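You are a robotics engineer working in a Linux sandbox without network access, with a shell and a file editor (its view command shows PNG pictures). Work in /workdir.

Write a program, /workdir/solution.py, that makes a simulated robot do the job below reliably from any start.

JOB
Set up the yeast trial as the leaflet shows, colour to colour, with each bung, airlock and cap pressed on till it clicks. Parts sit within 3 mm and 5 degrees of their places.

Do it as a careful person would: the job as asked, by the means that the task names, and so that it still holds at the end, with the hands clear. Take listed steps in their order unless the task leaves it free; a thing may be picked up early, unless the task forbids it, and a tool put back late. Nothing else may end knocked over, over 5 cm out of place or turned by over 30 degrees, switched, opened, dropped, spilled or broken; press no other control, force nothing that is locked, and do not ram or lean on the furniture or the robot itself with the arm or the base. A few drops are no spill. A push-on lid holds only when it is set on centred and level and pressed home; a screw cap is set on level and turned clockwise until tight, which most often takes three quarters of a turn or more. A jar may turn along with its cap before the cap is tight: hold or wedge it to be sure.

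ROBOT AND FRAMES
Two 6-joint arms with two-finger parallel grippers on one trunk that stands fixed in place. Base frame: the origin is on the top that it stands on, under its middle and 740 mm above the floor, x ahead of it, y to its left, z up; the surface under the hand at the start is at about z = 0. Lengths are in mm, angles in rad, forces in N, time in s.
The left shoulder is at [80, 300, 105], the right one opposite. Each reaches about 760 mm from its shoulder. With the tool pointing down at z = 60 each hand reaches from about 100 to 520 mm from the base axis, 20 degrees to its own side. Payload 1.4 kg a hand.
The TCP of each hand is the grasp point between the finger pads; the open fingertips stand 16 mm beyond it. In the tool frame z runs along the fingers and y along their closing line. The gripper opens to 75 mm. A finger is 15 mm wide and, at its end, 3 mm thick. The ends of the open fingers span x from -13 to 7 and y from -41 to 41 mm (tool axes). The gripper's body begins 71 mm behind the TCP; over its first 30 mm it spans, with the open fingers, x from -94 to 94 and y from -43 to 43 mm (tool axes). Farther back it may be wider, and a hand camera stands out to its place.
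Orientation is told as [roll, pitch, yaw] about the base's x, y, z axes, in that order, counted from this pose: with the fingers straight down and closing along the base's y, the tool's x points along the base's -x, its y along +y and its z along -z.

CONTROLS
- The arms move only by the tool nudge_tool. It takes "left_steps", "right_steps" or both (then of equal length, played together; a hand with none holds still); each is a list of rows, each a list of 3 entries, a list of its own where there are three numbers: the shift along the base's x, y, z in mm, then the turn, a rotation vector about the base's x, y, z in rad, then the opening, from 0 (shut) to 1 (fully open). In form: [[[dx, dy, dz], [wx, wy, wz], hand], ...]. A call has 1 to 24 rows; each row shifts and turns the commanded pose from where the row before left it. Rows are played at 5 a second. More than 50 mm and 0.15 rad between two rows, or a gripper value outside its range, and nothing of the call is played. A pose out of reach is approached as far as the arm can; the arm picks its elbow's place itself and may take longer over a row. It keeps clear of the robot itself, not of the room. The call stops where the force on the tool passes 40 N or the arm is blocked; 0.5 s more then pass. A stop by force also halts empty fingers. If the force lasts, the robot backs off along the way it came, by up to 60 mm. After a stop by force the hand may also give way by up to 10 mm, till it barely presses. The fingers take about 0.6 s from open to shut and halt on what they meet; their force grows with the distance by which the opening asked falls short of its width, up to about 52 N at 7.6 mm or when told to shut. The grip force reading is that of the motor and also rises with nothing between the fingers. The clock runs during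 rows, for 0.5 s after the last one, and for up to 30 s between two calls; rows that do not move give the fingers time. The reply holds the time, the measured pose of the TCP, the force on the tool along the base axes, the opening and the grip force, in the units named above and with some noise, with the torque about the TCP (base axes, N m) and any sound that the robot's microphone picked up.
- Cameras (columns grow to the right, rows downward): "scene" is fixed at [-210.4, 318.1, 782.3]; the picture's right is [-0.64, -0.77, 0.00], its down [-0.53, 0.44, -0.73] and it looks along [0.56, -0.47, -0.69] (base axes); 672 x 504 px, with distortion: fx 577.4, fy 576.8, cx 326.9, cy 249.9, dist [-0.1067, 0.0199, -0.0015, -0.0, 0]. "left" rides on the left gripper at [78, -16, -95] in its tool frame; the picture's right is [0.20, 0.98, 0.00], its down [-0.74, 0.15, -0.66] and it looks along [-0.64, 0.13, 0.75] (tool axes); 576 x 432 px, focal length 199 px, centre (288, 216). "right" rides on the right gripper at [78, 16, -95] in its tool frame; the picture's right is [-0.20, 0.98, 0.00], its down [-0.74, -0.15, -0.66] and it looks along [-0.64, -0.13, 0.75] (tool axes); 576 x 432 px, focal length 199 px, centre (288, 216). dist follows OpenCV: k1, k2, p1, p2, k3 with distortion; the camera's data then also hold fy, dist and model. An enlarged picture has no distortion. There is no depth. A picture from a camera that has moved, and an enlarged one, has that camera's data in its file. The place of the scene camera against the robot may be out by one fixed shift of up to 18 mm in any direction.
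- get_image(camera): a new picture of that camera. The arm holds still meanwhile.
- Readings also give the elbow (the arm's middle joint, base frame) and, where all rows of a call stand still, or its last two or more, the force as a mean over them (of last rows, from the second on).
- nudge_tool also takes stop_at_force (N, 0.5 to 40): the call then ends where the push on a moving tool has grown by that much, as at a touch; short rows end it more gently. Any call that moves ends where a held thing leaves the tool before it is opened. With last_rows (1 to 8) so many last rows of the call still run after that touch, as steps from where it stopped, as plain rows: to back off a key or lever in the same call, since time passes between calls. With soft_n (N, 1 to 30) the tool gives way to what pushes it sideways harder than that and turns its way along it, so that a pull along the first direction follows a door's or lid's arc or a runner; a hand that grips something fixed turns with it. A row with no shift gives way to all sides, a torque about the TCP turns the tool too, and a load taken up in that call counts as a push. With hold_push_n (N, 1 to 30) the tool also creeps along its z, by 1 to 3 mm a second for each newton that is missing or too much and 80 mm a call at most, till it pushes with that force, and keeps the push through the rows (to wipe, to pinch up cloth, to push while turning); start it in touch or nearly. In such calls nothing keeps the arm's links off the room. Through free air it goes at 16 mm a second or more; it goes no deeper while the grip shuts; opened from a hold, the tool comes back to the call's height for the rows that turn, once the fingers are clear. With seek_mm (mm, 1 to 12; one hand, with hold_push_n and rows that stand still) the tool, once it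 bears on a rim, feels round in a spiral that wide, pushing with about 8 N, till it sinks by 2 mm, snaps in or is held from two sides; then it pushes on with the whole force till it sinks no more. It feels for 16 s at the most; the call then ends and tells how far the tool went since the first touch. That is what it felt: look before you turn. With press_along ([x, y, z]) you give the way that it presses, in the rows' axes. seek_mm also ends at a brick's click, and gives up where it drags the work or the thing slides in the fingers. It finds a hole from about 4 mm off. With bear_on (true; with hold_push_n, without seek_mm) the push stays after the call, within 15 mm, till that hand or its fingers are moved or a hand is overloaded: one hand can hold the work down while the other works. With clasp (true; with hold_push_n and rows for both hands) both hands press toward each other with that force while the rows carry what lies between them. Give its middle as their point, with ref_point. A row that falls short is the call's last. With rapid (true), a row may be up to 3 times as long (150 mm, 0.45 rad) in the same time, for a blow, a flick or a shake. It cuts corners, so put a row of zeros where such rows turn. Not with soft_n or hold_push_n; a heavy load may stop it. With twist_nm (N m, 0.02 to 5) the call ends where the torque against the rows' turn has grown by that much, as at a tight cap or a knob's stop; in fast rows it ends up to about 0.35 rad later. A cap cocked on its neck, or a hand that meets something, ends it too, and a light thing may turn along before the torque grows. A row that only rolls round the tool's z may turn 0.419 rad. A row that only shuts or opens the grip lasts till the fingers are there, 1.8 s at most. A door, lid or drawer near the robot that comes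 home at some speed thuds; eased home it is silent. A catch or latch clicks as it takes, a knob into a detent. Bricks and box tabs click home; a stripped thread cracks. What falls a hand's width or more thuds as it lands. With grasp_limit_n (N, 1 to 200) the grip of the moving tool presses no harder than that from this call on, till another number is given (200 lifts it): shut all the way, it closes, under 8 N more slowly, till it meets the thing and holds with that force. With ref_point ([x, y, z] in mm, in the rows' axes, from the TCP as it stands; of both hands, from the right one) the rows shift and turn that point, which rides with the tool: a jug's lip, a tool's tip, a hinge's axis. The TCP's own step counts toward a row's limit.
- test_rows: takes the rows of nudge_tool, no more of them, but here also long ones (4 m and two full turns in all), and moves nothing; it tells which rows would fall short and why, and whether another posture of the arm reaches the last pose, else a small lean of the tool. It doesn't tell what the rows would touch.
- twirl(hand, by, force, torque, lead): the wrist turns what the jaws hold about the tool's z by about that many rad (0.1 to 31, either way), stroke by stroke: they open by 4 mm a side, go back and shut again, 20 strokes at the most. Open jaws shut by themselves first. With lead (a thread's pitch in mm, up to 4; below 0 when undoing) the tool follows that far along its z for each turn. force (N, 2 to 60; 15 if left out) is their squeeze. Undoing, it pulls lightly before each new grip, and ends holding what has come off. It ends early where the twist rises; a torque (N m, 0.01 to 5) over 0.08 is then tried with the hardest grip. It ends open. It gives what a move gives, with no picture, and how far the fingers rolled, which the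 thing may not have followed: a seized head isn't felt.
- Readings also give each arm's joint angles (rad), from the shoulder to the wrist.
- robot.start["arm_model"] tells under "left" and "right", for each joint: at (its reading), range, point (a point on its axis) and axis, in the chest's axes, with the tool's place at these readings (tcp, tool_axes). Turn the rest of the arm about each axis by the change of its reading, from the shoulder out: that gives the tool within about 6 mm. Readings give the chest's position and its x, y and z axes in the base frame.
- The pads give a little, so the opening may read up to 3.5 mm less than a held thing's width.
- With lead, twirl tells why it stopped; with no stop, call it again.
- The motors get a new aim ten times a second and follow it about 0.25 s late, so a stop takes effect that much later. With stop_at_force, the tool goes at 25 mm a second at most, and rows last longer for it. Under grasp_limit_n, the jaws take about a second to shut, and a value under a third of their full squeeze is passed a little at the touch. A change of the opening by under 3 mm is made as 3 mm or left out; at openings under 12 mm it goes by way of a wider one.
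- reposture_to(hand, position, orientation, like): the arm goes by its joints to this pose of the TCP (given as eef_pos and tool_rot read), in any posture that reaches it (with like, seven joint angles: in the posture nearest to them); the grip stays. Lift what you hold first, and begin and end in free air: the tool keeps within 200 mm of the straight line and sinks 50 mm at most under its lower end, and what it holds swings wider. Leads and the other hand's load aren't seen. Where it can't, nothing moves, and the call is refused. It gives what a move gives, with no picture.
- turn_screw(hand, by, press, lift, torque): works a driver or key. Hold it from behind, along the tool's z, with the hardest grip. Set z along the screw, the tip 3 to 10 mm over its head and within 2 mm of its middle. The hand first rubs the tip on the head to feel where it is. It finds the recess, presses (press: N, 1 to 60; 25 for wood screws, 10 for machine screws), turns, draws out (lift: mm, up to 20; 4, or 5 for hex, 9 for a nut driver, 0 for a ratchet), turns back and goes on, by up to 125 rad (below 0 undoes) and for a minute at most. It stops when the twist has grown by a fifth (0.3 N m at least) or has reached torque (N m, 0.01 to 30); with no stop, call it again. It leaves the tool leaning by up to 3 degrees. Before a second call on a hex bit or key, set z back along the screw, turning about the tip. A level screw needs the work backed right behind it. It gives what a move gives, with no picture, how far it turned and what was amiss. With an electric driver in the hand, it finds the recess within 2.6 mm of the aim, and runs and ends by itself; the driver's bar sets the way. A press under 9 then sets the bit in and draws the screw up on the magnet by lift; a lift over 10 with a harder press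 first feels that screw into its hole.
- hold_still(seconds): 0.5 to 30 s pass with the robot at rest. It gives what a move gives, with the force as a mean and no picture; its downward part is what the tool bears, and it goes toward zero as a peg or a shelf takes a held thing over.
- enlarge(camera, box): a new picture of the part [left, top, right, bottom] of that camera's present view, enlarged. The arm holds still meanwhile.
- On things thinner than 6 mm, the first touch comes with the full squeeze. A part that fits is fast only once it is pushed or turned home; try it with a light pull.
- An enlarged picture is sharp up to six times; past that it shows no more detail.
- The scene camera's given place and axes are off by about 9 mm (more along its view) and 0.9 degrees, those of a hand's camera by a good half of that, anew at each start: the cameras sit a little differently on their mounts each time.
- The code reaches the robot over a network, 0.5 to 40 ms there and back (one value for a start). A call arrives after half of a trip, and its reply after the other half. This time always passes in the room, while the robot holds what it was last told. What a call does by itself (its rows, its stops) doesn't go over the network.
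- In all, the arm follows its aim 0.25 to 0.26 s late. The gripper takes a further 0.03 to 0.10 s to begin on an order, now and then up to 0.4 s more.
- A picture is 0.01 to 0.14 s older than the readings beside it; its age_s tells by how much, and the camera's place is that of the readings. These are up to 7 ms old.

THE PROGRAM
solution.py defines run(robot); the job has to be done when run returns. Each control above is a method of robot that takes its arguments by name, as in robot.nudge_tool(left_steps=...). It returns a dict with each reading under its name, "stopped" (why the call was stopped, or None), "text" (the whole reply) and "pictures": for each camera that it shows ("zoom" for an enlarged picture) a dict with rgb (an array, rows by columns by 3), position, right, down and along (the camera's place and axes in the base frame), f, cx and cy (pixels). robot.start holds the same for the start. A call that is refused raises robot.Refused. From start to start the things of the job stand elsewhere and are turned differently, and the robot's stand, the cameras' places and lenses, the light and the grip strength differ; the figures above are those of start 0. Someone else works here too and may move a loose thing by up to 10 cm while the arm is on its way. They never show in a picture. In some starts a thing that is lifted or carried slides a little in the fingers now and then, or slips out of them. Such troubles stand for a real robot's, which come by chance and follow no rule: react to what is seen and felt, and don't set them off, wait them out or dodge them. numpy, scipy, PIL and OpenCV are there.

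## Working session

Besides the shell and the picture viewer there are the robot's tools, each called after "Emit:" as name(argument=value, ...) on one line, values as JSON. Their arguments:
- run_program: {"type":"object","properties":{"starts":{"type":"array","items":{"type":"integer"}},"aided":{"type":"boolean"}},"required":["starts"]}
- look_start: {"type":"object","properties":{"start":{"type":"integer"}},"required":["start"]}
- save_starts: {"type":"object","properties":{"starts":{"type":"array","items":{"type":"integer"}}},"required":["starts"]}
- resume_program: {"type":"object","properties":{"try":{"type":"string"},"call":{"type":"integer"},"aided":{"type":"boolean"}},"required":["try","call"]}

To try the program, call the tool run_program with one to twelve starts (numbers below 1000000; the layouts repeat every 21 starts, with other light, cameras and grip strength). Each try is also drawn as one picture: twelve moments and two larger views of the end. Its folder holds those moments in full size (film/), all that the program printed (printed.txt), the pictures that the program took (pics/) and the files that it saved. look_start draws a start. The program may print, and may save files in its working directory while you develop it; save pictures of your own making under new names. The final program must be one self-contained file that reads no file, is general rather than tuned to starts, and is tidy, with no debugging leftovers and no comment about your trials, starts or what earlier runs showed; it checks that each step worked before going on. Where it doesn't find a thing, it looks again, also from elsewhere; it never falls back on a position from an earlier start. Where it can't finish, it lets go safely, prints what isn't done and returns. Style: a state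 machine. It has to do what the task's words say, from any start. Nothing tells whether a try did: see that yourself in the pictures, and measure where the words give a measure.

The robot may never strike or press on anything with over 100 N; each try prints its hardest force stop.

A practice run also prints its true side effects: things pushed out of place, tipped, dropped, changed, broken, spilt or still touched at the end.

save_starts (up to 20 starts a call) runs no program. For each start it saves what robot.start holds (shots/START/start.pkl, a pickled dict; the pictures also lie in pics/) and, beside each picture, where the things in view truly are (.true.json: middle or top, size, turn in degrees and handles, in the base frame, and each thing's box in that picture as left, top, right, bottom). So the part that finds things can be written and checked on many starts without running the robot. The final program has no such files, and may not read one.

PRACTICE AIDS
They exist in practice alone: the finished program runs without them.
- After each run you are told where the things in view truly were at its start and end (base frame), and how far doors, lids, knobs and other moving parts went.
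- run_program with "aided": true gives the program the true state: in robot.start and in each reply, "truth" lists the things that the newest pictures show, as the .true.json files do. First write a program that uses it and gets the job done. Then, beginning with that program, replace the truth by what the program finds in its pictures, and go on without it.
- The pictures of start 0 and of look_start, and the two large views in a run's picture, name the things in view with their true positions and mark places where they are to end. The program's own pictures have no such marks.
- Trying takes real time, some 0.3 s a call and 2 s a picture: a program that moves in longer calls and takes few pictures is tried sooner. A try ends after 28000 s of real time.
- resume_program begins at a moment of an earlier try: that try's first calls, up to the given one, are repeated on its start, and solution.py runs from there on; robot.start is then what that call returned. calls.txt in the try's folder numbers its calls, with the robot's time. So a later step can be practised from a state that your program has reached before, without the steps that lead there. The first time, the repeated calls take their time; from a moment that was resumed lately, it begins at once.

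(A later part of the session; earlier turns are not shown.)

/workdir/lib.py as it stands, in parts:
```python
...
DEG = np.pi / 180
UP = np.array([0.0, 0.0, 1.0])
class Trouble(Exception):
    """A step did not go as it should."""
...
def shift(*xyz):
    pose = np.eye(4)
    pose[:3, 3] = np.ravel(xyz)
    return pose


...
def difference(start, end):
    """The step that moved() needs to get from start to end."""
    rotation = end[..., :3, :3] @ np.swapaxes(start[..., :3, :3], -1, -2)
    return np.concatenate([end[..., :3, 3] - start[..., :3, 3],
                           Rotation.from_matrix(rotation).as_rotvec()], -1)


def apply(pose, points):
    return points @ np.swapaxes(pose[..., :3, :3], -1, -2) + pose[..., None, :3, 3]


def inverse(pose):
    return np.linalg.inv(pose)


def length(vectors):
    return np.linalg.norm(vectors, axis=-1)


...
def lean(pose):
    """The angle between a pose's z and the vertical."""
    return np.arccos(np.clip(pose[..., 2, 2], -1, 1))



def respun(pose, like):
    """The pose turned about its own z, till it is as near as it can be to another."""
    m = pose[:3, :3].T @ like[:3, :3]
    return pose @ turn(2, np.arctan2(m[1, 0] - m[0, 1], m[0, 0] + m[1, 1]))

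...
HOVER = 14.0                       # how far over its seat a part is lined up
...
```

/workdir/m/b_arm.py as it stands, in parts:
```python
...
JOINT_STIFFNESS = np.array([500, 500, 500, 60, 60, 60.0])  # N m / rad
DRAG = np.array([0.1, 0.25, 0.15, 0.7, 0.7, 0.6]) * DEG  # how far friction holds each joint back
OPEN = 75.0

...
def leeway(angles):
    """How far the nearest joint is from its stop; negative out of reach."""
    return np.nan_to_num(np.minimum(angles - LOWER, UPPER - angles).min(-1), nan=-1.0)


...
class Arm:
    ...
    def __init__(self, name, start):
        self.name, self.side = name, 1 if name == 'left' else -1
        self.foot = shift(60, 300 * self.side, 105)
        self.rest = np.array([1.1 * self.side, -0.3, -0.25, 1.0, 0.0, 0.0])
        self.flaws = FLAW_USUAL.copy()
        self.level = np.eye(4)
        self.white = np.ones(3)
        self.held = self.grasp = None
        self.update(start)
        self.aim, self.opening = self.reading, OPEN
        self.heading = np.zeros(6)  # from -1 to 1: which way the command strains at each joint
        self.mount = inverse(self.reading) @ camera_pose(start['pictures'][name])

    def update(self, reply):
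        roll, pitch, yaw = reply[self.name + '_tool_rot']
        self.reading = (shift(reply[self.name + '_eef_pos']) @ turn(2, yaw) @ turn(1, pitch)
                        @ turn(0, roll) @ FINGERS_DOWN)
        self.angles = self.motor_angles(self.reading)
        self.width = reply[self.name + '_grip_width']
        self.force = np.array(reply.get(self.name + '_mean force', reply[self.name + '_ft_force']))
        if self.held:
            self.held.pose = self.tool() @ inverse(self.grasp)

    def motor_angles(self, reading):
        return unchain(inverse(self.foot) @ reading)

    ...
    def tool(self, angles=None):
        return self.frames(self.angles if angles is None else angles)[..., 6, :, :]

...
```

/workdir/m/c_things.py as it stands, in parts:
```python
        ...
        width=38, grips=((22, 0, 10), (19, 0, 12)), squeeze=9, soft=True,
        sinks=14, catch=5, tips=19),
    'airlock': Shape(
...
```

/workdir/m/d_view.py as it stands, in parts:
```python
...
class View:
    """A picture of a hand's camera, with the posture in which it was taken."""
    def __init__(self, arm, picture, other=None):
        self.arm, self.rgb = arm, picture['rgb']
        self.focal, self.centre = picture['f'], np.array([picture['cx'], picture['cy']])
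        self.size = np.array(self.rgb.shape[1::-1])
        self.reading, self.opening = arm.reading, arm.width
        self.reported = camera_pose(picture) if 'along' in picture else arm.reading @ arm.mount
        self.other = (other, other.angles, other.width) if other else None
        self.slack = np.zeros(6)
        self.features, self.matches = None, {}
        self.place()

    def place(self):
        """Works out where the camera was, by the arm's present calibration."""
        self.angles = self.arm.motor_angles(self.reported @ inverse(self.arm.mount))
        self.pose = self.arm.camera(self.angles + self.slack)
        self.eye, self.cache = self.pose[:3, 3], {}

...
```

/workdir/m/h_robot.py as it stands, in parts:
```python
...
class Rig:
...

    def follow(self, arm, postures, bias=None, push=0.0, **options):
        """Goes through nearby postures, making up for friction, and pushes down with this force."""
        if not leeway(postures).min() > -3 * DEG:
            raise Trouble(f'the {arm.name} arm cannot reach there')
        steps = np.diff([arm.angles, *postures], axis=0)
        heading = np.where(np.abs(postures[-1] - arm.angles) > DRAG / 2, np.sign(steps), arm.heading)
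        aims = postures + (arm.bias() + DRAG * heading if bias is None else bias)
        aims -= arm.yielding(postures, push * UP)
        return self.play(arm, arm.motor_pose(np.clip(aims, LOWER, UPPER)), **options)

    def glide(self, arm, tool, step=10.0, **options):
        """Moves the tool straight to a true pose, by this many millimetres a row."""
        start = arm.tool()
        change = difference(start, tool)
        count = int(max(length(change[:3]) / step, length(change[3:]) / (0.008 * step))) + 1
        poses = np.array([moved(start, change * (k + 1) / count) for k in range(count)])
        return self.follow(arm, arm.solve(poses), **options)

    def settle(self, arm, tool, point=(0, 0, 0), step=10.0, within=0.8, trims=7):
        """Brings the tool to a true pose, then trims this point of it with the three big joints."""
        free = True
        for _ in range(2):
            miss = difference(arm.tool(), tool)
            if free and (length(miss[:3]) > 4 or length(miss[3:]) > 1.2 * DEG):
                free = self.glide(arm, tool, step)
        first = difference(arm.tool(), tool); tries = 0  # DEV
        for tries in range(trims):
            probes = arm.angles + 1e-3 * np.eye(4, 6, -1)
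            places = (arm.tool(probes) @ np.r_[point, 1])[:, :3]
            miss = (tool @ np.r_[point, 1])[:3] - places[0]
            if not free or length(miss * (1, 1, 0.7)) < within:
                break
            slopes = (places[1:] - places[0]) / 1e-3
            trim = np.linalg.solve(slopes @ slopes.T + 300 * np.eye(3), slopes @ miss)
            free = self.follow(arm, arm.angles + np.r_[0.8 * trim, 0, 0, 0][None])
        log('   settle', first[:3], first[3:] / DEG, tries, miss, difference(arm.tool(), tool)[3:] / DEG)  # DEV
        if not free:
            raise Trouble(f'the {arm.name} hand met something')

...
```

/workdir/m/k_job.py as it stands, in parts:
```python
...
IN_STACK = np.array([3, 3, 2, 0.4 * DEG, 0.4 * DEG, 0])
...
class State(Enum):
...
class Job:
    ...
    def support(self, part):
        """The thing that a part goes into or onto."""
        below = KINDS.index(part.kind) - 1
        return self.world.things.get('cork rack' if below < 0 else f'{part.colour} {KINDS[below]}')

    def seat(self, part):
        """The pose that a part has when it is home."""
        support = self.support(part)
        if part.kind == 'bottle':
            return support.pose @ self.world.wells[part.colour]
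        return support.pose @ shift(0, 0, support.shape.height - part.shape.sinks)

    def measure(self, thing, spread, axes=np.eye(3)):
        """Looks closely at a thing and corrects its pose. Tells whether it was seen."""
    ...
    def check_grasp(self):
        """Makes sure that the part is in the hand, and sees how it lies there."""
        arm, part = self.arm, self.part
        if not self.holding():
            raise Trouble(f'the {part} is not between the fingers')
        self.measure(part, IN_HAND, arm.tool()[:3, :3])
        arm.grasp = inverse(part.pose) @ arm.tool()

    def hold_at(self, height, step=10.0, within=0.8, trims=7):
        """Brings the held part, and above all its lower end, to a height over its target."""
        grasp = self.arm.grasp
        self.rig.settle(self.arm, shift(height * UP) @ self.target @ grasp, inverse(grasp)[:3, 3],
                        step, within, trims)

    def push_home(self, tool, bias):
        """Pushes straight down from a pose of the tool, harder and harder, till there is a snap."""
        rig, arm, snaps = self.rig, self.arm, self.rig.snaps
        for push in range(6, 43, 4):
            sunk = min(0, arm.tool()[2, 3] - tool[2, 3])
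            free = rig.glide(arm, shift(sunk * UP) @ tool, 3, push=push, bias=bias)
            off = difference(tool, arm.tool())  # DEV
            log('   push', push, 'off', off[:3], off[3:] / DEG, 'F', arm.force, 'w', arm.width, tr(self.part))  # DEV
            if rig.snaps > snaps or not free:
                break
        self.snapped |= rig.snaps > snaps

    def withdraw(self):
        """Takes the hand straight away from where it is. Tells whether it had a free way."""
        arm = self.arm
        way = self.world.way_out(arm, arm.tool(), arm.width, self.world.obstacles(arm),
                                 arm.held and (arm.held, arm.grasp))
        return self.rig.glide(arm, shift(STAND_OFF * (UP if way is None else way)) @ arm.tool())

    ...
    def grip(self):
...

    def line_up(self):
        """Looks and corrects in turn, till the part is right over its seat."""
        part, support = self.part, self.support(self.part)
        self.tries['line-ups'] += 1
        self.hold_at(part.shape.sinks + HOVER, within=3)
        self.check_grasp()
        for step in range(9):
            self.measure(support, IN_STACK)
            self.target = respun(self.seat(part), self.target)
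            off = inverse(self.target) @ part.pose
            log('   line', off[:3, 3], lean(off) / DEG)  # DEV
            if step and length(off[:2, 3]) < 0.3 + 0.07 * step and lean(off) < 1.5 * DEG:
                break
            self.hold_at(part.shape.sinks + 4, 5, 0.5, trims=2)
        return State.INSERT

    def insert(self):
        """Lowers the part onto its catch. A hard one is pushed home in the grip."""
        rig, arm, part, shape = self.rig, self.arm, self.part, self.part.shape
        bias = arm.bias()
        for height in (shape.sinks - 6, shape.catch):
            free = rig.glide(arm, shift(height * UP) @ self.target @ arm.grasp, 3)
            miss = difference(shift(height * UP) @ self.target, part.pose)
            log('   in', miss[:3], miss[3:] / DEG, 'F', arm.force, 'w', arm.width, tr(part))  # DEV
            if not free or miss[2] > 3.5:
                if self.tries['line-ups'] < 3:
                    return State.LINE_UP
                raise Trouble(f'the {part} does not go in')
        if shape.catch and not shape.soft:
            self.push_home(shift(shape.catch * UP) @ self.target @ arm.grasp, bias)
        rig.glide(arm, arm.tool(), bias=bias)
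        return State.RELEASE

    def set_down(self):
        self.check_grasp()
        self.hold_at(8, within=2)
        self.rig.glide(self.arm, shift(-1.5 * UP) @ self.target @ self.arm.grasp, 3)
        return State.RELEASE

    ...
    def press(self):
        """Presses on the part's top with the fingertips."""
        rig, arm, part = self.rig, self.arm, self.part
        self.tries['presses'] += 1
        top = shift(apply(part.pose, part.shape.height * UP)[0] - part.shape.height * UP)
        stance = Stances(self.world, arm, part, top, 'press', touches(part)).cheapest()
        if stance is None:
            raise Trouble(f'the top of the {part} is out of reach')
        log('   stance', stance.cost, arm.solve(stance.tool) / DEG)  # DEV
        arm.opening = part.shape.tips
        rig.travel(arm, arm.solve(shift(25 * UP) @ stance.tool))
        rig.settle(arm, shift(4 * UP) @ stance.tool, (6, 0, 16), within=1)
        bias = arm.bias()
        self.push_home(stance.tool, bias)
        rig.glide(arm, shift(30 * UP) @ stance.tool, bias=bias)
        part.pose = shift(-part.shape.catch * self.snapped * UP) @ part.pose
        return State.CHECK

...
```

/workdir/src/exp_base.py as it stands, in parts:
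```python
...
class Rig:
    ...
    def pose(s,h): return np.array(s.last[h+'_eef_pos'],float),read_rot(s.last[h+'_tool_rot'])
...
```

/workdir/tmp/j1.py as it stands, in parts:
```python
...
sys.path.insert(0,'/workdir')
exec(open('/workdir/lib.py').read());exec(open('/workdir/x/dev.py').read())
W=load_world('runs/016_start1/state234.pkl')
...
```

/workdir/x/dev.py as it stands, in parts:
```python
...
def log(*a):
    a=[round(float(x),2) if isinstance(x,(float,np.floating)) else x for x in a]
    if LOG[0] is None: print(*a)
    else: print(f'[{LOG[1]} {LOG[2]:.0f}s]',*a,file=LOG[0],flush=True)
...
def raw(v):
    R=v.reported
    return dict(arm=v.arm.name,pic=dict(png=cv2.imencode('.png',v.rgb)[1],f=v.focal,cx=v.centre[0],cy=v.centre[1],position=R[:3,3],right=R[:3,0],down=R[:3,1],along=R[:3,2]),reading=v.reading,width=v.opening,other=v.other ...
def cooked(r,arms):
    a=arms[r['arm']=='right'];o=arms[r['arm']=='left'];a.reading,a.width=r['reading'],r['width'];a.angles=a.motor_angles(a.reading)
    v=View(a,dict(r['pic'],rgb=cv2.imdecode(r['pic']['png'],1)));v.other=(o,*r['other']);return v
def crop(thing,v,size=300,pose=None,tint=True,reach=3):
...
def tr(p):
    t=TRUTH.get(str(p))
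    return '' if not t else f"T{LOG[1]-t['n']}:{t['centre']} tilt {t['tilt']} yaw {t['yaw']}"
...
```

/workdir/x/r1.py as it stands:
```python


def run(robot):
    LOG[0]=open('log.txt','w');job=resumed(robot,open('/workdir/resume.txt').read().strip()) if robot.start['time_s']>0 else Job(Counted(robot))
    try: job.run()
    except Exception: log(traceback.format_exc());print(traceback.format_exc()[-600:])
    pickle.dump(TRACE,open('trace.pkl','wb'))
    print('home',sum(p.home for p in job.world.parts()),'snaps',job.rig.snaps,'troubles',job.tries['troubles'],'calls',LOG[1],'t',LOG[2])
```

View /workdir/tmp/a.png

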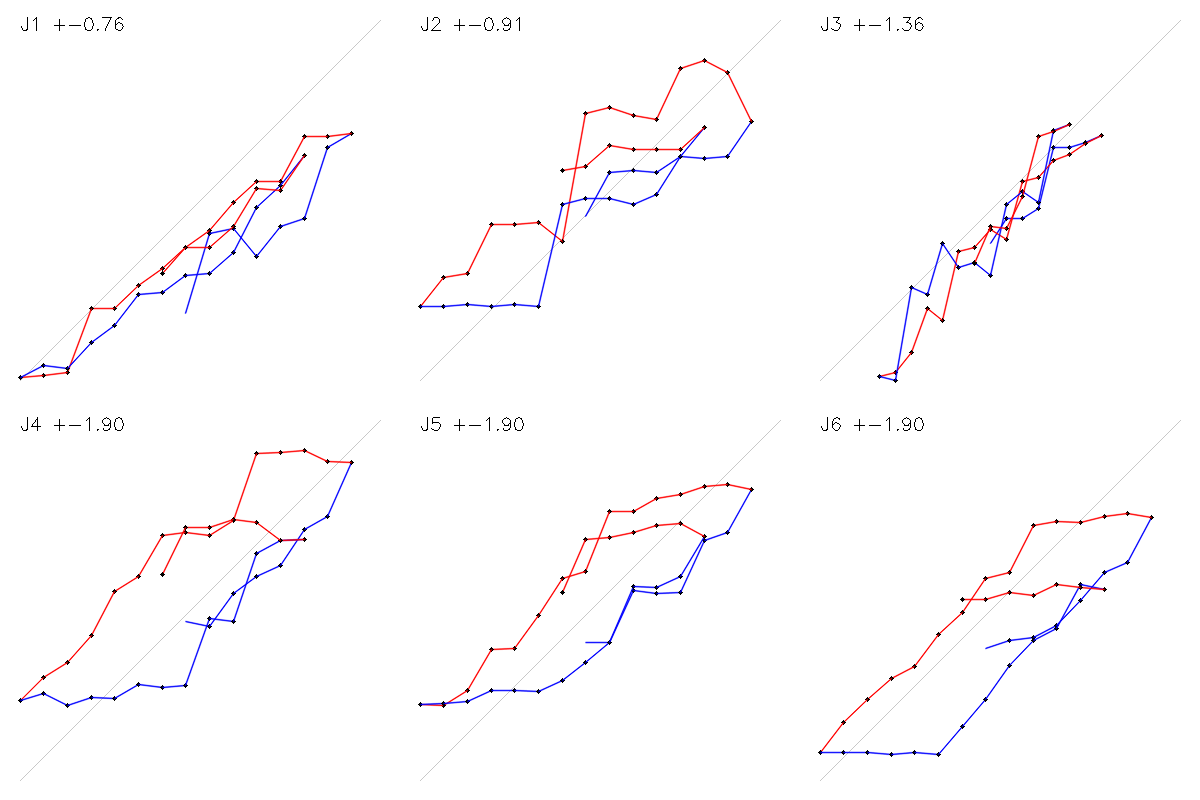

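```bash
cd /workdir; grep -v settle runs/020_start1/log.txt | grep -v "measure.*bottle" | cut -c1-170 | sed -n 150,215p; echo; grep -v settle runs/018_start1/log.txt | grep -v "measure.*bottle" | cut -c1-170 | sed -n 8,75p
```

```text
[493 615s] TROUBLE the blue bung does not go in
[493 615s] RECOVER blue bung
[495 617s]    measure blue bung 0.85 [377.7 -97.7 188.9] lean 4.4 d [-3.4 -1.5  1.5] T0:[367.0, -98.0, 188.0] tilt 7 yaw -172.0
[495 617s] CARRY blue bung
[495 617s]    stance 1.67 [ 52.8  20.8  18.6  38.4  47.4 -69. ]
[497 624s] SET_DOWN blue bung
[498 624s]    measure blue bung 0.85 [222.9  61.2  38.2] lean 0.9 d [-0.9  0.9  0.2] T0:[211.0, 62.0, 37.0] tilt 3 yaw -73.0
[500 626s] RELEASE blue bung
[502 629s] CHECK blue bung
[503 629s]    measure blue bung 0.94 [220.2  63.   14.7] lean 0.0 d [0.2 3.  0.7] T0:[207.0, 63.0, 14.0] tilt 0 yaw -72.0
[503 629s] CHOOSE blue bung
[503 629s]    move blue bung right seat 4.14 tilt 20.0 [67.6 19.3 12.3 39.  -2.   9.9]
[503 629s] APPROACH blue bung
[506 634s]    measure blue bung 0.94 [218.9  63.7  14.4] lean 0.2 d [-1.2  0.8 -0.3] T0:[207.0, 63.0, 14.0] tilt 0 yaw -72.0
[508 635s]    measure blue bung 0.93 [218.9  63.5  13.6] lean 0.1 d [-0.  -0.2 -0.8] T0:[207.0, 63.0, 14.0] tilt 0 yaw -72.0
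[508 635s] GRIP blue bung
[512 640s]    grip 35.3 6.9 [ 0.4  0.8 -0.4]
[514 642s]    measure blue bung 0.62 [213.8  54.8  60.3] lean 0.8 d [ 1.1  1.5 -0.5] T0:[201.0, 53.0, 60.0] tilt 1 yaw -71.0
[514 642s] CARRY blue bung
[514 642s]    stance 3.34 [33.  11.8 -5.3 63.4 -1.5  5.8]
[515 646s] LINE_UP blue bung
[517 647s]    measure blue bung 0.75 [379.4 -98.2 163.7] lean 0.6 d [-1.3 -0.9  1.3] T0:[367.0, -98.0, 163.0] tilt 0 yaw -101.0
[520 648s]    measure blue bung 0.74 [381.1 -95.6 155.8] lean 0.8 d [-0.1 -0.1  0.2] T0:[368.0, -95.0, 155.0] tilt 1 yaw -101.0
[530 655s] INSERT blue bung
[531 657s]    in [1.3 2.4 3.6] [ 1.2 -0.6  0.2] F [ 1.8 -0.6  7.8] w 37.4 T0:[368.0, -95.0, 148.0] tilt 10 yaw -100.0
[531 657s] LINE_UP blue bung
[534 658s]    measure blue bung 0.85 [379.1 -98.5 163.8] lean 12.4 d [-4.2 -2.1  1.3] T0:[367.0, -99.0, 163.0] tilt 13 yaw -100.0
[539 661s]    measure blue bung 0.89 [382.2 -95.5 157. ] lean 0.4 d [0.2 0.  0.5] T0:[370.0, -96.0, 156.0] tilt 0 yaw -100.0
[544 665s] INSERT blue bung
[545 666s]    in [0.8 1.1 1.7] [-0.  -0.1  0.2] F [1.5 0.8 1.2] w 37.1 T0:[369.0, -96.0, 144.0] tilt 0 yaw -100.0
[546 667s]    in [ 0.8 -0.   0.6] [ 0.2 -0.5  0. ] F [2.2 1.6 0.9] w 37.1 T0:[369.0, -96.0, 140.0] tilt 0 yaw -100.0
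[547 668s] RELEASE blue bung
[549 670s] CHECK blue bung
[550 670s]    measure blue bung 0.9 [382.3 -95.  136.4] lean 0.1 d [ 1.4  1.9 -3.7] T0:[371.0, -95.0, 136.0] tilt 0 yaw -101.0
[551 670s]    check [0.2 2.3 1.3] 0.08 False
[551 670s] PRESS blue bung
[551 670s]    stance 2.87 [ 32.9  14.7 -12.2  68.5  -0.7   5.4]
[554 674s]    push 6 off [-2.3 -1.2 -1.9] [-0.6  0.4 -0.3] F [0.  1.3 3. ] w 19.2 T0:[371.0, -95.0, 136.0] tilt 0 yaw -101.0
[555 675s]    push 10 off [-2.4 -1.6 -3.2] [-0.3  0.2 -0.3] F [-0.9 -0.5 12.6] w 19.2 T0:[371.0, -95.0, 136.0] tilt 0 yaw -101.0
[556 676s]    push 14 off [-2.2 -1.6 -3.9] [-0.4  0.4 -0.2] F [-4.1 -2.3 17.6] w 19.2 T0:[371.0, -95.0, 136.0] tilt 0 yaw -101.0
[557 677s]    push 18 off [-2.2 -1.9 -4.6] [-0.2  0.1 -0.4] F [-3.  -1.8 22.6] w 19.2 T0:[371.0, -95.0, 136.0] tilt 0 yaw -101.0
[558 677s]    push 22 off [-2.3 -2.1 -6.9] [-0.5  0.5 -0.3] F [-2.8 -1.7 22.5] w 19.2 T0:[371.0, -95.0, 136.0] tilt 0 yaw -101.0
[559 678s]    push 26 off [ -2.6  -2.2 -10.4] [-0.7  0.7 -0.3] F [-2.2 -1.6 26.2] w 19.2 T0:[371.0, -95.0, 136.0] tilt 0 yaw -101.0
[560 679s]    push 30 off [ -2.5  -2.3 -11.7] [-0.7  0.6 -0.3] F [-4.4 -2.2 34.7] w 19.2 T0:[371.0, -95.0, 136.0] tilt 0 yaw -101.0
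[561 680s] STOP stopped in row 2 (right hand): the force on the tool passed its limit at 43 N (the readings are from after the stop); the commanded pose is now the measur
[561 680s]    push 34 off [-2.3 -1.3 -3.9] [ 0.2 -0.8 -0.3] F [-3.2 -2.  14.7] w 19.2 T0:[371.0, -95.0, 136.0] tilt 0 yaw -101.0
[562 682s] CHECK blue bung
[563 682s]    measure blue bung 0.92 [383.7 -95.5 136.2] lean 0.1 d [ 1.3 -0.5 -0.2] T0:[371.0, -95.0, 136.0] tilt 0 yaw -101.0
[564 682s]    check [1.6 2.5 1.1] 0.08 False
[564 682s] PRESS blue bung
[564 682s]    stance 2.88 [ 32.7  14.9 -12.4  68.5  -0.7   5.2]
[569 686s]    push 6 off [-1.1 -1.  -1.8] [-0.6  0.8 -0.3] F [-0.2  0.2  2.7] w 19.2 T0:[371.0, -95.0, 136.0] tilt 0 yaw -101.0
[570 687s]    push 10 off [-1.3 -1.1 -2.7] [-0.5  0.5 -0.3] F [ 0.5  0.2 12.4] w 19.2 T0:[371.0, -95.0, 136.0] tilt 0 yaw -101.0
[571 688s]    push 14 off [-1.6 -0.5 -3.6] [-0.5  0.4 -0.2] F [-1.  -0.5 15.9] w 19.2 T0:[371.0, -95.0, 136.0] tilt 0 yaw -101.0
[572 689s]    push 18 off [-1.4 -0.9 -4.1] [-0.3  0.4 -0.2] F [-1.1 -1.  20.3] w 19.2 T0:[371.0, -95.0, 136.0] tilt 0 yaw -101.0
[573 689s]    push 22 off [-1.5 -0.3 -6. ] [-0.4  0.3 -0.2] F [-2.8 -0.9 21.7] w 19.2 T0:[372.0, -95.0, 136.0] tilt 0 yaw -101.0
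[574 690s]    push 26 off [-2.2 -1.2 -9.8] [-0.6  0.8 -0.2] F [-1.5 -2.  24.1] w 19.2 T0:[372.0, -95.0, 136.0] tilt 0 yaw -101.0
[575 691s]    push 30 off [ -2.3  -0.9 -11.2] [-0.5  0.4 -0.2] F [-2.2 -0.9 35.9] w 19.2 T0:[372.0, -95.0, 136.0] tilt 0 yaw -101.0
[576 692s]    push 34 off [ -2.1  -1.4 -12.2] [-0.5  0.5 -0.2] F [-5.7 -2.1 38.3] w 19.2 T0:[372.0, -95.0, 136.0] tilt 0 yaw -101.0
[577 692s]    push 38 off [ -2.4  -1.3 -12.5] [-0.5  0.4 -0.2] F [-3.8 -1.9 50. ] w 19.2 T0:[372.0, -95.0, 136.0] tilt 0 yaw -101.0
[578 693s] STOP stopped in row 1 (right hand): the force on the tool passed its limit at 53 N (the readings are from after the stop); the commanded pose is now the measur
[578 693s]    push 42 off [-1.9 -0.2 -4.1] [ 0.5 -1.  -0.2] F [-1.8 -2.3 17.3] w 19.2 T0:[372.0, -95.0, 136.0] tilt 0 yaw -101.0
[579 695s] CHECK blue bung
[580 695s]    measure blue bung 0.92 [383.6 -95.5 136. ] lean 0.2 d [-0.  -0.  -0.2] T0:[372.0, -95.0, 136.0] tilt 0 yaw -101.0
[581 695s]    check [1.6 2.5 0.9] 0.18 False
[581 695s] PRESS blue bung

[246 342s]    grip 35.0 8.2 [ 0.5  0.  -0.1]
[249 344s]    measure red bung 0.95 [429.9 202.6  62.6] lean 0.8 d [-0.1  0.3  1.4] T0:[416.0, 203.0, 62.0] tilt 1 yaw -18.0
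[249 344s] CARRY red bung
[249 344s]    stance 3.4 [-32.9  15.   -8.7  67.    1.6  -3.7]
[250 347s] LINE_UP red bung
[253 348s]    measure red bung 0.94 [381.3  96.7 163.2] lean 0.3 d [0.5 0.2 0. ] T0:[367.0, 96.0, 163.0] tilt 1 yaw 12.0
[258 350s]    measure red bung 0.89 [384.5  96.5 154.1] lean 0.6 d [ 0.2 -0.   0.1] T0:[370.0, 96.0, 154.0] tilt 1 yaw 12.0
[263 353s] PRESS red bung
[264 355s]    in [ 2.3 -0.7  8.2] F [ 0.7 -1.2 10. ] w 37.4 T0:[371.0, 97.0, 144.0] tilt 11 yaw 9.0
[265 355s]    press 4 off [ 2.6 -1.4  7.8] [-0.2 -1.7 -0.3] F [-1.3  0.6  7.1] w 36.8 T0:[371.0, 97.0, 144.0] tilt 11 yaw 9.0
[266 356s]    press 8 off [ 2.2 -1.   6.7] [-0.2 -1.4 -0.2] F [-0.1 -0.6 13.1] w 36.8 T0:[370.0, 97.0, 143.0] tilt 12 yaw 9.0
[267 358s]    press 12 off [ 2.1 -0.4  5. ] [-0.2 -1.4 -0.1] F [-0.7 -0.6 16.2] w 36.8 T0:[370.0, 97.0, 142.0] tilt 11 yaw 9.0
[268 358s]    press 16 off [ 2.2 -0.4  4.5] [-0.  -1.1 -0.2] F [-2.5  1.6 17.5] w 36.8 T0:[370.0, 97.0, 142.0] tilt 12 yaw 9.0
[269 360s]    press 20 off [ 2.4 -0.1  3.7] [-0.  -0.9 -0.1] F [-3.   0.7 19.9] w 36.8 T0:[370.0, 96.0, 141.0] tilt 12 yaw 9.0
[270 360s]    press 24 off [1.9 0.4 2.1] [ 0.2 -0.8 -0. ] F [-2.4  0.2 22. ] w 36.8 T0:[370.0, 96.0, 141.0] tilt 12 yaw 9.0
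[271 361s]    press 28 off [1.7 0.  0.3] [ 0.3 -0.6 -0.1] F [-1.5  0.8 22.7] w 36.8 T0:[370.0, 96.0, 140.0] tilt 12 yaw 9.0
[272 362s]    press 32 off [ 1.2  0.7 -1.1] [ 0.3 -0.3 -0.1] F [-1.9  0.1 23.5] w 36.8 T0:[370.0, 96.0, 140.0] tilt 13 yaw 9.0
[273 363s]    press 36 off [ 0.5 -0.2 -4. ] [ 0.6 -0.  -0.2] F [-0.9  0.5 24.1] w 36.8 T0:[370.0, 96.0, 140.0] tilt 13 yaw 9.0
[274 363s]    pressed 0 off [ 1.2  0.6 -5.2] [ 0.5 -0.2 -0. ] F [-2.   0.6 31.3]
[276 363s]    measure red bung 0.62 [381.9  98.7 131.1] lean 13.5 d [-5.2  3.3  2.7] T0:[370.0, 96.0, 139.0] tilt 12 yaw 8.0
[277 364s] RELEASE red bung
[279 367s] CHECK red bung
[281 367s]    measure red bung 0.74 [381.8  95.2 141.4] lean 0.6 d [-1.5 -1.3  7.4] T0:[369.0, 95.0, 141.0] tilt 1 yaw -5.0
[282 367s] CHOOSE red bung
[282 367s]    move yellow bung left seat 4.27 tilt 20.0 [  7.3  -2.8  39.   42.5 -14.5  44.5]
[282 367s] APPROACH yellow bung
[286 371s]    measure yellow bung 1.0 [333.9 320.3  13.8] lean 0.0 d [ 1.2 -0.4 -0.1] T0:[320.0, 320.0, 14.0] tilt 0 yaw 117.0
[289 373s]    measure yellow bung 1.0 [334.4 319.3  14.2] lean 0.0 d [ 0.5 -1.   0.4] T0:[320.0, 320.0, 14.0] tilt 0 yaw 117.0
[289 373s] GRIP yellow bung
[292 378s]    grip 33.2 6.0 [0.6 0.3 0.3]
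[295 379s]    measure yellow bung 0.83 [326.4 324.4  64.9] lean 1.5 d [-1.3  2.   1.3] T0:[314.0, 323.0, 63.0] tilt 1 yaw 117.0
[295 379s] CARRY yellow bung
[295 379s]    stance 4.0 [-43.4  29.2 -28.8  71.7  -0.4   5.8]
[296 384s] LINE_UP yellow bung
[300 386s]    measure yellow bung 0.77 [381.2   1.9 165.7] lean 0.6 d [0.3 0.1 0.3] T0:[370.0, 1.0, 163.0] tilt 3 yaw 108.0
[304 387s]    measure yellow bung 0.8 [380.6   0.2 152.4] lean 0.5 d [ 0.4 -0.6 -0.6] T0:[369.0, -2.0, 150.0] tilt 2 yaw 107.0
[307 389s] PRESS yellow bung
[308 391s]    in [-0.7  0.3  2.7] F [0.8 0.3 2.9] w 34.6 T0:[369.0, 1.0, 137.0] tilt 2 yaw 107.0
[309 392s]    press 4 off [-1.1 -0.1  2.5] [-0.5  0.3 -0.1] F [ 0.7 -0.3  5. ] w 34.6 T0:[369.0, 1.0, 136.0] tilt 2 yaw 107.0
[310 393s]    press 8 off [-1.   0.2  1.8] [-0.3  0.3 -0.1] F [-1.1  1.   6.1] w 34.6 T0:[369.0, 1.0, 136.0] tilt 2 yaw 107.0
[311 393s]    press 12 off [-1.   0.3  1.5] [-0.2  0.5 -0.2] F [-2.1  2.3  8.5] w 34.6 T0:[369.0, 1.0, 136.0] tilt 2 yaw 107.0
[312 394s]    press 16 off [-1.1  0.3  1.1] [-0.2  0.5 -0.2] F [-0.9  0.5 14.5] w 34.6 T0:[369.0, 1.0, 136.0] tilt 2 yaw 107.0
[313 395s]    press 20 off [-0.8 -0.3 -0.2] [-0.3  0.3 -0.1] F [-3.   3.1 16.5] w 34.6 T0:[369.0, 1.0, 136.0] tilt 1 yaw 108.0
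[314 396s]    press 24 off [-0.9 -0.3 -0.7] [-0.4  0.3 -0.1] F [-1.6  3.7 19.9] w 34.6 T0:[369.0, 0.0, 136.0] tilt 1 yaw 108.0
[315 396s]    press 28 off [-1.8 -1.1 -2.1] [-0.1  0.8 -0.3] F [-2.1  2.4 23.5] w 34.6 T0:[369.0, 0.0, 136.0] tilt 1 yaw 108.0
[316 397s]    press 32 off [-2.5  0.2 -6.1] [-0.   0.8 -0.2] F [-0.8  1.7 24.9] w 34.6 T0:[369.0, 0.0, 136.0] tilt 0 yaw 108.0
[317 398s]    press 36 off [-2.1 -0.1 -8.7] [-0.2  0.7 -0.2] F [-2.   1.8 32.3] w 34.6 T0:[369.0, 0.0, 136.0] tilt 0 yaw 108.0
[318 399s]    pressed 0 off [-1.8 -0.3 -9.5] [-0.3  0.7 -0.1] F [-1.9  1.6 39.5]
[320 399s]    measure yellow bung 0.61 [377.3   3.8 128.5] lean 5.6 d [-3.6  3.3  2.8] T0:[370.0, 0.0, 136.0] tilt 0 yaw 108.0
[321 399s] RELEASE yellow bung
[323 402s] CHECK yellow bung
[325 402s]    measure yellow bung 0.7 [382.    0.8 136.3] lean 0.8 d [ 0.5 -1.   1.1] T0:[369.0, 1.0, 136.0] tilt 0 yaw 108.0
[326 402s] CHOOSE yellow bung
[326 402s]    move blue bung left seat 4.93 tilt 30.0 [ -1.7 -17.4  51.7  53.8  29.7 -81.5]
[326 402s] APPROACH blue bung
[331 410s]    measure blue bung 1.0 [254.2 345.6  14.6] lean 0.0 d [0.2 1.8 0.3] T0:[241.0, 343.0, 14.0] tilt 0 yaw 56.0
[334 412s]    measure blue bung 1.0 [254.5 345.6  14.7] lean 0.0 d [ 0.3 -0.   0.1] T0:[241.0, 343.0, 14.0] tilt 0 yaw 56.0
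[334 412s] GRIP blue bung
[338 417s]    grip 33.6 5.1 [ 0.7 -0.5  0.1]
[341 419s]    measure blue bung 0.78 [250.7 331.9  65.3] lean 1.5 d [-1.1 -2.1  0.9] T0:[238.0, 332.0, 64.0] tilt 0 yaw 58.0
[341 419s] CARRY blue bung
[341 419s]    stance 4.21 [-50.3  36.3 -37.1  62.3  -5.1   7.4]
[343 428s] LINE_UP blue bung
[347 429s]    measure blue bung 0.86 [378.5 -97.5 165.4] lean 2.1 d [-2.7  0.2  1.5] T0:[369.0, -99.0, 163.0] tilt 1 yaw -83.0
[354 432s]    measure blue bung 0.84 [380.  -97.  155.3] lean 1.0 d [-0.2  0.7 -0.2] T0:[369.0, -100.0, 152.0] tilt 4 yaw -83.0
[362 438s] PRESS blue bung
[363 439s]    in [ 4.9 -5.4 13.8] F [-1.7  2.9 14.3] w 35.0 T0:[378.0, -104.0, 149.0] tilt 7 yaw -83.0
[364 441s]    press 4 off [ 5.9 -6.  13.9] [-2.6 -1.8 -0.4] F [-2.6  3.9 10.9] w 34.6 T0:[378.0, -105.0, 150.0] tilt 7 yaw -83.0
```

```bash
cd /workdir; grep -v settle runs/020_start1/log.txt | awk -F'[[ ]' '$2>=534 && $2<=600' | grep -v push | cut -c1-170; echo; grep -v settle runs/018_start1/log.txt | awk -F'[[ ]' '$2>=296 && $2<=326' | grep measure| cut -c1-170; echo;  cut -c1-170 runs/019_start1/log.txt | grep -v settle
```

```text
[534 658s]    measure blue bung 0.85 [379.1 -98.5 163.8] lean 12.4 d [-4.2 -2.1  1.3] T0:[367.0, -99.0, 163.0] tilt 13 yaw -100.0
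[535 658s]    measure blue bottle 0.26 [383.2 -94.9  72.2] lean 0.5 d [2.7 2.4 1.1] T0:[371.0, -95.0, 72.0] tilt 0 yaw 24.0
[539 661s]    measure blue bung 0.89 [382.2 -95.5 157. ] lean 0.4 d [0.2 0.  0.5] T0:[370.0, -96.0, 156.0] tilt 0 yaw -100.0
[540 661s]    measure blue bottle 0.23 [382.8 -95.   72.2] lean 0.5 d [2.2 2.4 1.1] T0:[371.0, -95.0, 72.0] tilt 0 yaw 24.0
[544 665s] INSERT blue bung
[545 666s]    in [0.8 1.1 1.7] [-0.  -0.1  0.2] F [1.5 0.8 1.2] w 37.1 T0:[369.0, -96.0, 144.0] tilt 0 yaw -100.0
[546 667s]    in [ 0.8 -0.   0.6] [ 0.2 -0.5  0. ] F [2.2 1.6 0.9] w 37.1 T0:[369.0, -96.0, 140.0] tilt 0 yaw -100.0
[547 668s] RELEASE blue bung
[549 670s] CHECK blue bung
[550 670s]    measure blue bung 0.9 [382.3 -95.  136.4] lean 0.1 d [ 1.4  1.9 -3.7] T0:[371.0, -95.0, 136.0] tilt 0 yaw -101.0
[551 670s]    measure blue bottle 0.22 [382.3 -94.9  71.9] lean 0.6 d [1.6 2.6 0.8] T0:[371.0, -95.0, 72.0] tilt 0 yaw 24.0
[551 670s]    check [0.2 2.3 1.3] 0.08 False
[551 670s] PRESS blue bung
[551 670s]    stance 2.87 [ 32.9  14.7 -12.2  68.5  -0.7   5.4]
[561 680s] STOP stopped in row 2 (right hand): the force on the tool passed its limit at 43 N (the readings are from after the stop); the commanded pose is now the measur
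[562 682s] CHECK blue bung
[563 682s]    measure blue bung 0.92 [383.7 -95.5 136.2] lean 0.1 d [ 1.3 -0.5 -0.2] T0:[371.0, -95.0, 136.0] tilt 0 yaw -101.0
[564 682s]    measure blue bottle 0.25 [383.3 -95.7  71.7] lean 0.4 d [2.5 1.5 0.6] T0:[371.0, -95.0, 72.0] tilt 0 yaw 24.0
[564 682s]    check [1.6 2.5 1.1] 0.08 False
[564 682s] PRESS blue bung
[564 682s]    stance 2.88 [ 32.7  14.9 -12.4  68.5  -0.7   5.2]
[578 693s] STOP stopped in row 1 (right hand): the force on the tool passed its limit at 53 N (the readings are from after the stop); the commanded pose is now the measur
[579 695s] CHECK blue bung
[580 695s]    measure blue bung 0.92 [383.6 -95.5 136. ] lean 0.2 d [-0.  -0.  -0.2] T0:[372.0, -95.0, 136.0] tilt 0 yaw -101.0
[581 695s]    measure blue bottle 0.24 [383.4 -95.8  71.5] lean 0.3 d [2.7 1.3 0.4] T0:[371.0, -95.0, 72.0] tilt 0 yaw 24.0
[581 695s]    check [1.6 2.5 0.9] 0.18 False
[581 695s] PRESS blue bung
[581 695s]    stance 2.88 [ 32.7  14.9 -12.4  68.4  -0.7   5.2]
[593 706s] STOP stopped in row 2 (right hand): the force on the tool passed its limit at 42 N (the readings are from after the stop); the commanded pose is now the measur
[594 708s] CHECK blue bung
[595 708s]    measure blue bung 0.93 [384.9 -95.9 135.8] lean 0.2 d [ 1.2 -0.4 -0.2] T0:[372.0, -95.0, 136.0] tilt 0 yaw -101.0
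[596 708s]    measure blue bottle 0.25 [384.2 -96.7  71.7] lean 0.4 d [3.5 0.5 0.6] T0:[371.0, -95.0, 72.0] tilt 0 yaw 23.0
[596 708s]    check [2.9 2.8 0.7] 0.16 False
[596 708s] CHOOSE blue bung
[596 708s]    move yellow bung left seat 5.94 tilt 90.0 [ 14.8  25.1   9.   30.4  15.7 -29.2]
[596 708s] APPROACH yellow bung
[600 722s]    measure yellow bung 0.88 [486.4 436.5  15.7] lean 62.1 d [-1.1  0.3  1.5] T0:[473.0, 434.0, 16.0] tilt 63 yaw 88.0

[300 386s]    measure yellow bung 0.77 [381.2   1.9 165.7] lean 0.6 d [0.3 0.1 0.3] T0:[370.0, 1.0, 163.0] tilt 3 yaw 108.0
[301 386s]    measure yellow bottle 0.93 [381.    1.4  71.4] lean 0.0 d [-0.3 -0.6  0.3] T0:[368.0, 2.0, 72.0] tilt 0 yaw -137.0
[304 387s]    measure yellow bung 0.8 [380.6   0.2 152.4] lean 0.5 d [ 0.4 -0.6 -0.6] T0:[369.0, -2.0, 150.0] tilt 2 yaw 107.0
[305 387s]    measure yellow bottle 0.93 [381.7   1.6  71.2] lean 0.0 d [ 0.4 -0.4  0.2] T0:[368.0, 2.0, 72.0] tilt 0 yaw -137.0
[320 399s]    measure yellow bung 0.61 [377.3   3.8 128.5] lean 5.6 d [-3.6  3.3  2.8] T0:[370.0, 0.0, 136.0] tilt 0 yaw 108.0
[325 402s]    measure yellow bung 0.7 [382.    0.8 136.3] lean 0.8 d [ 0.5 -1.   1.1] T0:[369.0, 1.0, 136.0] tilt 0 yaw 108.0
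[326 402s]    measure yellow bottle 0.92 [380.8   1.6  71.8] lean 0.0 d [-0.5 -0.3  0.7] T0:[369.0, 1.0, 72.0] tilt 0 yaw -137.0

[340 416s] time_s: 415.9
left_eef_pos: [369.5, 10.0, 151.3]
left_tool_rot: [-0.028, -0.403, -0.715]
left_ft_force: [0.9, -1.2, 0.1]
left_mean force: [1.46, -1.41, 0.34]
left_moment: [-0.02, -0.05, 0.01]
left_grip_width: 36.0
left_gripper_force: 13.7
left_joint angles: [0.744, 0.394, 0.0, 1.255, 1.089, 1.555, 0.026]
left_elbow: [149.1, 217.9, 348.9]
right_eef_pos: [204.5, -582.7, 391.2]
right_tool_rot: [-0.007, -1.117, -1.094]
right_ft_force: [-0.1, -0.5, 0.3]
right_mean force: [0.24, 0.06, 0.19]
right_moment: [0.0, 0.0, -0.01]
right_grip_width: 47.9
right_gripper_force: 0.2
right_joint angles: [-1.094, -0.297, 0.0, 1.319, 1.002, 1.576, 0.0]
right_elbow: [34.0, -249.1, 358.0]
left joints allow a turn about the tool's z of: [2.094, -2.094]
chest position: [-0.2, 0.0, 105.0]
chest axes: [[1.0, 0.0, 0.0], [0.0, 1.0, 0.0], [0.0, 0.0, 1.0]]
[341 417s] lim 15 36.0 14.1
[342 418s] lim 30 35.7 29.4
[343 420s] lim 45 35.7 39.3
[344 421s] pull [-1.6  3.1 -2.1] 35.7 T0:[368.0, 2.0, 138.0] tilt 1 yaw 108.0 T0:[369.0, 1.0, 72.0] tilt 0 yaw -137.0
[345 422s] pull [-1.3  0.3 -1.7] 35.7 T0:[367.0, 2.0, 141.0] tilt 1 yaw 108.0 T0:[368.0, 1.0, 72.0] tilt 0 yaw -137.0
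[346 423s] pull [-2.1  1.9 -1.6] 35.7 T0:[366.0, 3.0, 144.0] tilt 1 yaw 108.0 T0:[369.0, 1.0, 72.0] tilt 1 yaw -140.0
[349 427s] after T0:[369.0, 2.0, 143.0] tilt 7 yaw 112.0
[358 435s] yellow bung 0 [ 3.5 -1.7  3.7] [-0.3 -1.   0.3] F [-2.7  1.8 15.7] T0:[375.0, -3.0, 142.0] tilt 11 yaw 113.0
[359 436s] yellow bung 3 [ 2.7 -1.8  2.5] [-0.1 -0.8  0.3] F [-1.3  2.5 19.3] T0:[375.0, -2.0, 141.0] tilt 11 yaw 113.0
[360 436s] yellow bung 6 [ 1.1  1.2 -0.1] [ 0.3 -0.2  0.5] F [-2.7  3.3 21.5] T0:[373.0, 0.0, 139.0] tilt 9 yaw 113.0
[361 437s] yellow bung 9 [-1.8  2.9 -1.6] [0.8 0.6 0.3] F [-2.9  2.3 22.1] T0:[370.0, 2.0, 138.0] tilt 7 yaw 113.0
[362 438s] yellow bung 12 [-1.5  2.9 -4.8] [1.2 1.  0.4] F [-2.8  2.9 22.5] T0:[370.0, 2.0, 138.0] tilt 6 yaw 113.0
[363 439s] yellow bung 15 [-2.9  3.4 -8.4] [1.3 1.3 0.3] F [-2.6  3.2 25.4] T0:[371.0, 2.0, 137.0] tilt 5 yaw 113.0
[364 440s] yellow bung 18 [-3.2  3.3 -9.8] [1.1 1.1 0.4] F [-3.8  4.  33.4] T0:[371.0, 2.0, 137.0] tilt 4 yaw 113.0
[365 441s] SOUND heard: snap
[365 441s] yellow bung 21 [ -3.1   4.  -10.7] [1.1 0.9 0.4] F [-4.1  3.5 37.8] T0:[371.0, 2.0, 137.0] tilt 3 yaw 114.0
[366 442s] STOP stopped in row 2 (left hand): the force on the tool passed its limit at 41 N (the readings are from after the stop); the commanded pose is now the measure
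[366 442s] yellow bung 24 [-2.5  3.2 -1.8] [-0.  -0.3  0.6] F [-3.5  2.5 13.3] T0:[372.0, 2.0, 137.0] tilt 2 yaw 114.0
[367 443s] after T0:[371.0, 2.0, 137.0] tilt 2 yaw 116.0
[378 454s] red bung 0 [-1.5  1.1 -0.1] [0.2 0.4 0.3] F [ 0.7 -0.7  5.8] T0:[372.0, 95.0, 141.0] tilt 2 yaw 4.0
[379 454s] red bung 3 [-1.5  1.2 -0.6] [0.3 0.2 0.3] F [-1.   0.6  5.5] T0:[372.0, 95.0, 141.0] tilt 2 yaw 4.0
[380 455s] red bung 6 [-0.8  0.8 -0.9] [0.4 0.3 0.3] F [-3.3  2.5  7.9] T0:[372.0, 95.0, 141.0] tilt 3 yaw 4.0
[381 456s] red bung 9 [-0.5  1.9 -1.6] [0.6 0.5 0.4] F [-2.9  2.5 11.4] T0:[372.0, 95.0, 141.0] tilt 2 yaw 4.0
[382 457s] red bung 12 [-2.1  2.3 -3.1] [0.6 0.7 0.4] F [-1.7  1.6 17.3] T0:[371.0, 95.0, 140.0] tilt 0 yaw 4.0
[383 458s] red bung 15 [-2.4  2.  -3.9] [0.6 0.6 0.4] F [-2.8  2.5 18.1] T0:[371.0, 95.0, 140.0] tilt 0 yaw 4.0
[384 458s] SOUND heard: snap
[384 458s] red bung 18 [-1.8  1.7 -7.9] [0.8 0.8 0.3] F [-3.8  3.2 18. ] T0:[371.0, 95.0, 136.0] tilt 0 yaw 4.0
[385 459s] red bung 21 [ -1.6   1.4 -11.8] [0.7 0.7 0.2] F [-5.   1.9 23.3] T0:[371.0, 95.0, 136.0] tilt 0 yaw 4.0
[386 460s] red bung 24 [ -3.1   2.7 -14.5] [0.7 0.7 0.3] F [-4.   2.7 30.1] T0:[371.0, 95.0, 136.0] tilt 0 yaw 4.0
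[387 461s] red bung 27 [ -2.9   2.1 -15.4] [0.7 0.7 0.2] F [-6.8  5.7 32.9] T0:[371.0, 95.0, 136.0] tilt 0 yaw 4.0
[388 462s] STOP stopped in row 2 (left hand): the force on the tool passed its limit at 41 N (the readings are from after the stop); the commanded pose is now the measure
[388 462s] red bung 30 [-2.3  1.6 -7.1] [-0.  -0.6  0.3] F [-4.6  2.6 15. ] T0:[371.0, 95.0, 136.0] tilt 0 yaw 4.0
[389 463s] after T0:[371.0, 95.0, 136.0] tilt 0 yaw 4.0
```

```bash
cd /workdir; rm -rf tmp/m_bak2; cp -r m tmp/m_bak2; python3 - <<'E'
import re
def sub(f,a,b,n=1):
    s=open(f).read(); assert a in s,(f,a); open(f,'w').write(s.replace(a,b,n))
f='m/b_arm.py'
sub(f,"DRAG = np.array([0.1, 0.25, 0.15, 0.7, 0.7, 0.6]) * DEG  # how far friction holds each joint back\n",
"DRAG = np.array([0.14, 0.22, 0.2, 0.65, 0.6, 0.6]) * DEG  # how far each joint trails its command\nBACKLASH = DRAG * (1, 0, 0, 0, 0, 0)  # the part of this that the readings do not show\n")
sub(f,"""        self.update(start)
        self.aim, self.opening = self.reading, OPEN
        self.heading = np.zeros(6)  # from -1 to 1: which way the command strains at each joint
""","""        self.heading = np.zeros(6)  # from -1 to 1: which way the command strains at each joint
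        self.update(start)
        self.aim, self.opening = self.reading, OPEN
""")
sub(f,"self.angles = self.motor_angles(self.reading)","self.angles = self.motor_angles(self.reading) - BACKLASH * self.heading")
f='m/d_view.py'
sub(f,"        self.slack = np.zeros(6)\n","        self.slack, self.backlash = np.zeros(6), BACKLASH * arm.heading\n")
sub(f,"self.angles = self.arm.motor_angles(self.reported @ inverse(self.arm.mount))","self.angles = self.arm.motor_angles(self.reported @ inverse(self.arm.mount)) - self.backlash")
f='m/h_robot.py'
sub(f,'''    def follow(self, arm, postures, bias=None, push=0.0, **options):
        """Goes through nearby postures, making up for friction, and pushes down with this force."""
        if not leeway(postures).min() > -3 * DEG:
            raise Trouble(f'the {arm.name} arm cannot reach there')
        steps = np.diff([arm.angles, *postures], axis=0)
        heading = np.where(np.abs(postures[-1] - arm.angles) > DRAG / 2, np.sign(steps), arm.heading)
''','''    def follow(self, arm, postures, joints=6, bias=None, push=0.0, **options):
        """Goes through nearby postures and pushes down with this force.

        It makes up for the drag of so many joints, counted from the shoulder.
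        """
        if not leeway(postures).min() > -3 * DEG:
            raise Trouble(f'the {arm.name} arm cannot reach there')
        steps = np.diff([arm.angles, *postures], axis=0)
        turning = (np.abs(postures[-1] - arm.angles) > DRAG / 2) & (np.arange(6) < joints)
        heading = np.where(turning, np.sign(steps), arm.heading)
''')
sub(f,'''    def settle(self''','''    def creep(self, arm, step):
        """Shifts the tool a little. In one steady descent the joints' drag stays the same."""
        return self.glide(arm, shift(step) @ arm.tool(), 3, joints=1)

    def settle(self''')
f='m/k_job.py'
s=open(f).read()
a=s.index("    def line_up(self):");b=s.index("    def set_down(self):")
s=s[:a]+'''    def line_up(self):
        """Comes down towards the seat in small steps, and looks and corrects before each."""
        shape = self.part.shape
        self.tries['line-ups'] += 1
        for _ in range(3):
            self.hold_at(shape.sinks + HOVER, within=2.5)
            self.check_grasp()
            if lean(self.sight()) < 1.5 * DEG:
                break
        for gap in (10, 7, 4.5, 3.5, 3, 2.5, 2, 2, 2, 2):
            self.sink_to(shape.sinks + gap)
            if gap == 4.5:
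                self.check_grasp()
            if length(self.sight()[:2, 3]) < np.interp(gap, (2, 4.5, 7), (0.9, 0.5, 0)):
                break
        return State.INSERT

    def insert(self):
        """Lowers the part onto its catch. A hard one is pushed home in the grip."""
        rig, arm, part, shape = self.rig, self.arm, self.part, self.part.shape
        for height in (shape.sinks - 4, shape.catch + 1):
            free = self.sink_to(height)
            miss = difference(shift(height * UP) @ self.target, part.pose)
            log('   in', miss[:3], miss[3:] / DEG, 'F', arm.force, 'w', arm.width, tr(part), tr(self.support(part)))  # DEV
            if not free or miss[2] > 3.5:
                if self.tries['line-ups'] < 3:
                    return State.LINE_UP
                raise Trouble(f'the {part} does not go in')
        if shape.catch and not shape.soft:
            self.push_home(shift(shape.catch * UP) @ self.target @ arm.grasp)
        return State.RELEASE

'''+s[b:]
a=s.index("    def push_home(");b=s.index("    def withdraw(self):")
s=s[:a]+'''    def sight(self):
        """Looks at the support, aims at the seat anew, and gives the part's pose against it."""
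        self.measure(self.support(self.part), IN_STACK)
        self.target = respun(self.seat(self.part), self.target)
        off = inverse(self.target) @ self.part.pose
        log('   line', self.part.pose[:3, 3] - self.target[:3, 3], lean(off) / DEG, tr(self.part))  # DEV
        return off

    def sink_to(self, height):
        """Lowers the held part till its lower end is this high over its target."""
        step = self.target[:3, 3] + height * self.target[:3, 2] - self.part.pose[:3, 3]
        return self.rig.creep(self.arm, np.minimum(step, (np.inf, np.inf, 0)))

    def push_home(self, tool):
        """Pushes straight down from a pose of the tool, harder and harder, till there is a snap."""
        rig, arm, snaps = self.rig, self.arm, self.rig.snaps
        bias, aim = arm.bias() + DRAG * arm.heading, tool.copy()
        for push in range(6, 43, 4):
            aim[2, 3] = min(tool[2, 3], arm.tool()[2, 3])
            free = rig.glide(arm, aim, 3, push=push, bias=bias)
            off = difference(tool, arm.tool())
            log('   push', push, 'off', off[:3], off[3:] / DEG, 'F', arm.force, 'w', arm.width, tr(self.part), tr(self.support(self.part)))  # DEV
            if rig.snaps > snaps or not free:
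                break
            aim[:2, 3] -= 0.5 * off[:2]
        self.snapped |= rig.snaps > snaps
        rig.glide(arm, arm.tool(), bias=bias)

'''+s[b:]
s=s.replace('''        top = shift(apply(part.pose, part.shape.height * UP)[0] - part.shape.height * UP)
''','''        top = shift(apply(self.seat(part), part.shape.height * UP)[0, :2].tolist() + [part.pose[2, 3]])
''').replace('''        rig.settle(arm, shift(4 * UP) @ stance.tool, (6, 0, 16), within=1)
        bias = arm.bias()
        self.push_home(stance.tool, bias)
        rig.glide(arm, shift(30 * UP) @ stance.tool, bias=bias)
''','''        rig.settle(arm, shift(14 * UP) @ stance.tool, within=2.5)
        for gap in (9, 5, 2):
            rig.creep(arm, stance.tool[:3, 3] + gap * UP - arm.tool()[:3, 3])
        self.push_home(stance.tool)
        rig.glide(arm, shift(30 * UP) @ stance.tool)
''')
open(f,'w').write(s)
sub('m/c_things.py',"sinks=14, catch=5, tips=19","sinks=14, catch=6, tips=19")
sub('x/dev.py',"v=View(a,dict(r['pic'],rgb=cv2.imdecode(r['pic']['png'],1)))","a.heading=r.get('heading',np.zeros(6));v=View(a,dict(r['pic'],rgb=cv2.imdecode(r['pic']['png'],1)))")
sub('x/dev.py',"reading=v.reading,width=v.opening","heading=v.backlash/DRAG,reading=v.reading,width=v.opening")
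E
python3 build.py x/dev.py x/r1.py
```

```text
(no output)
```

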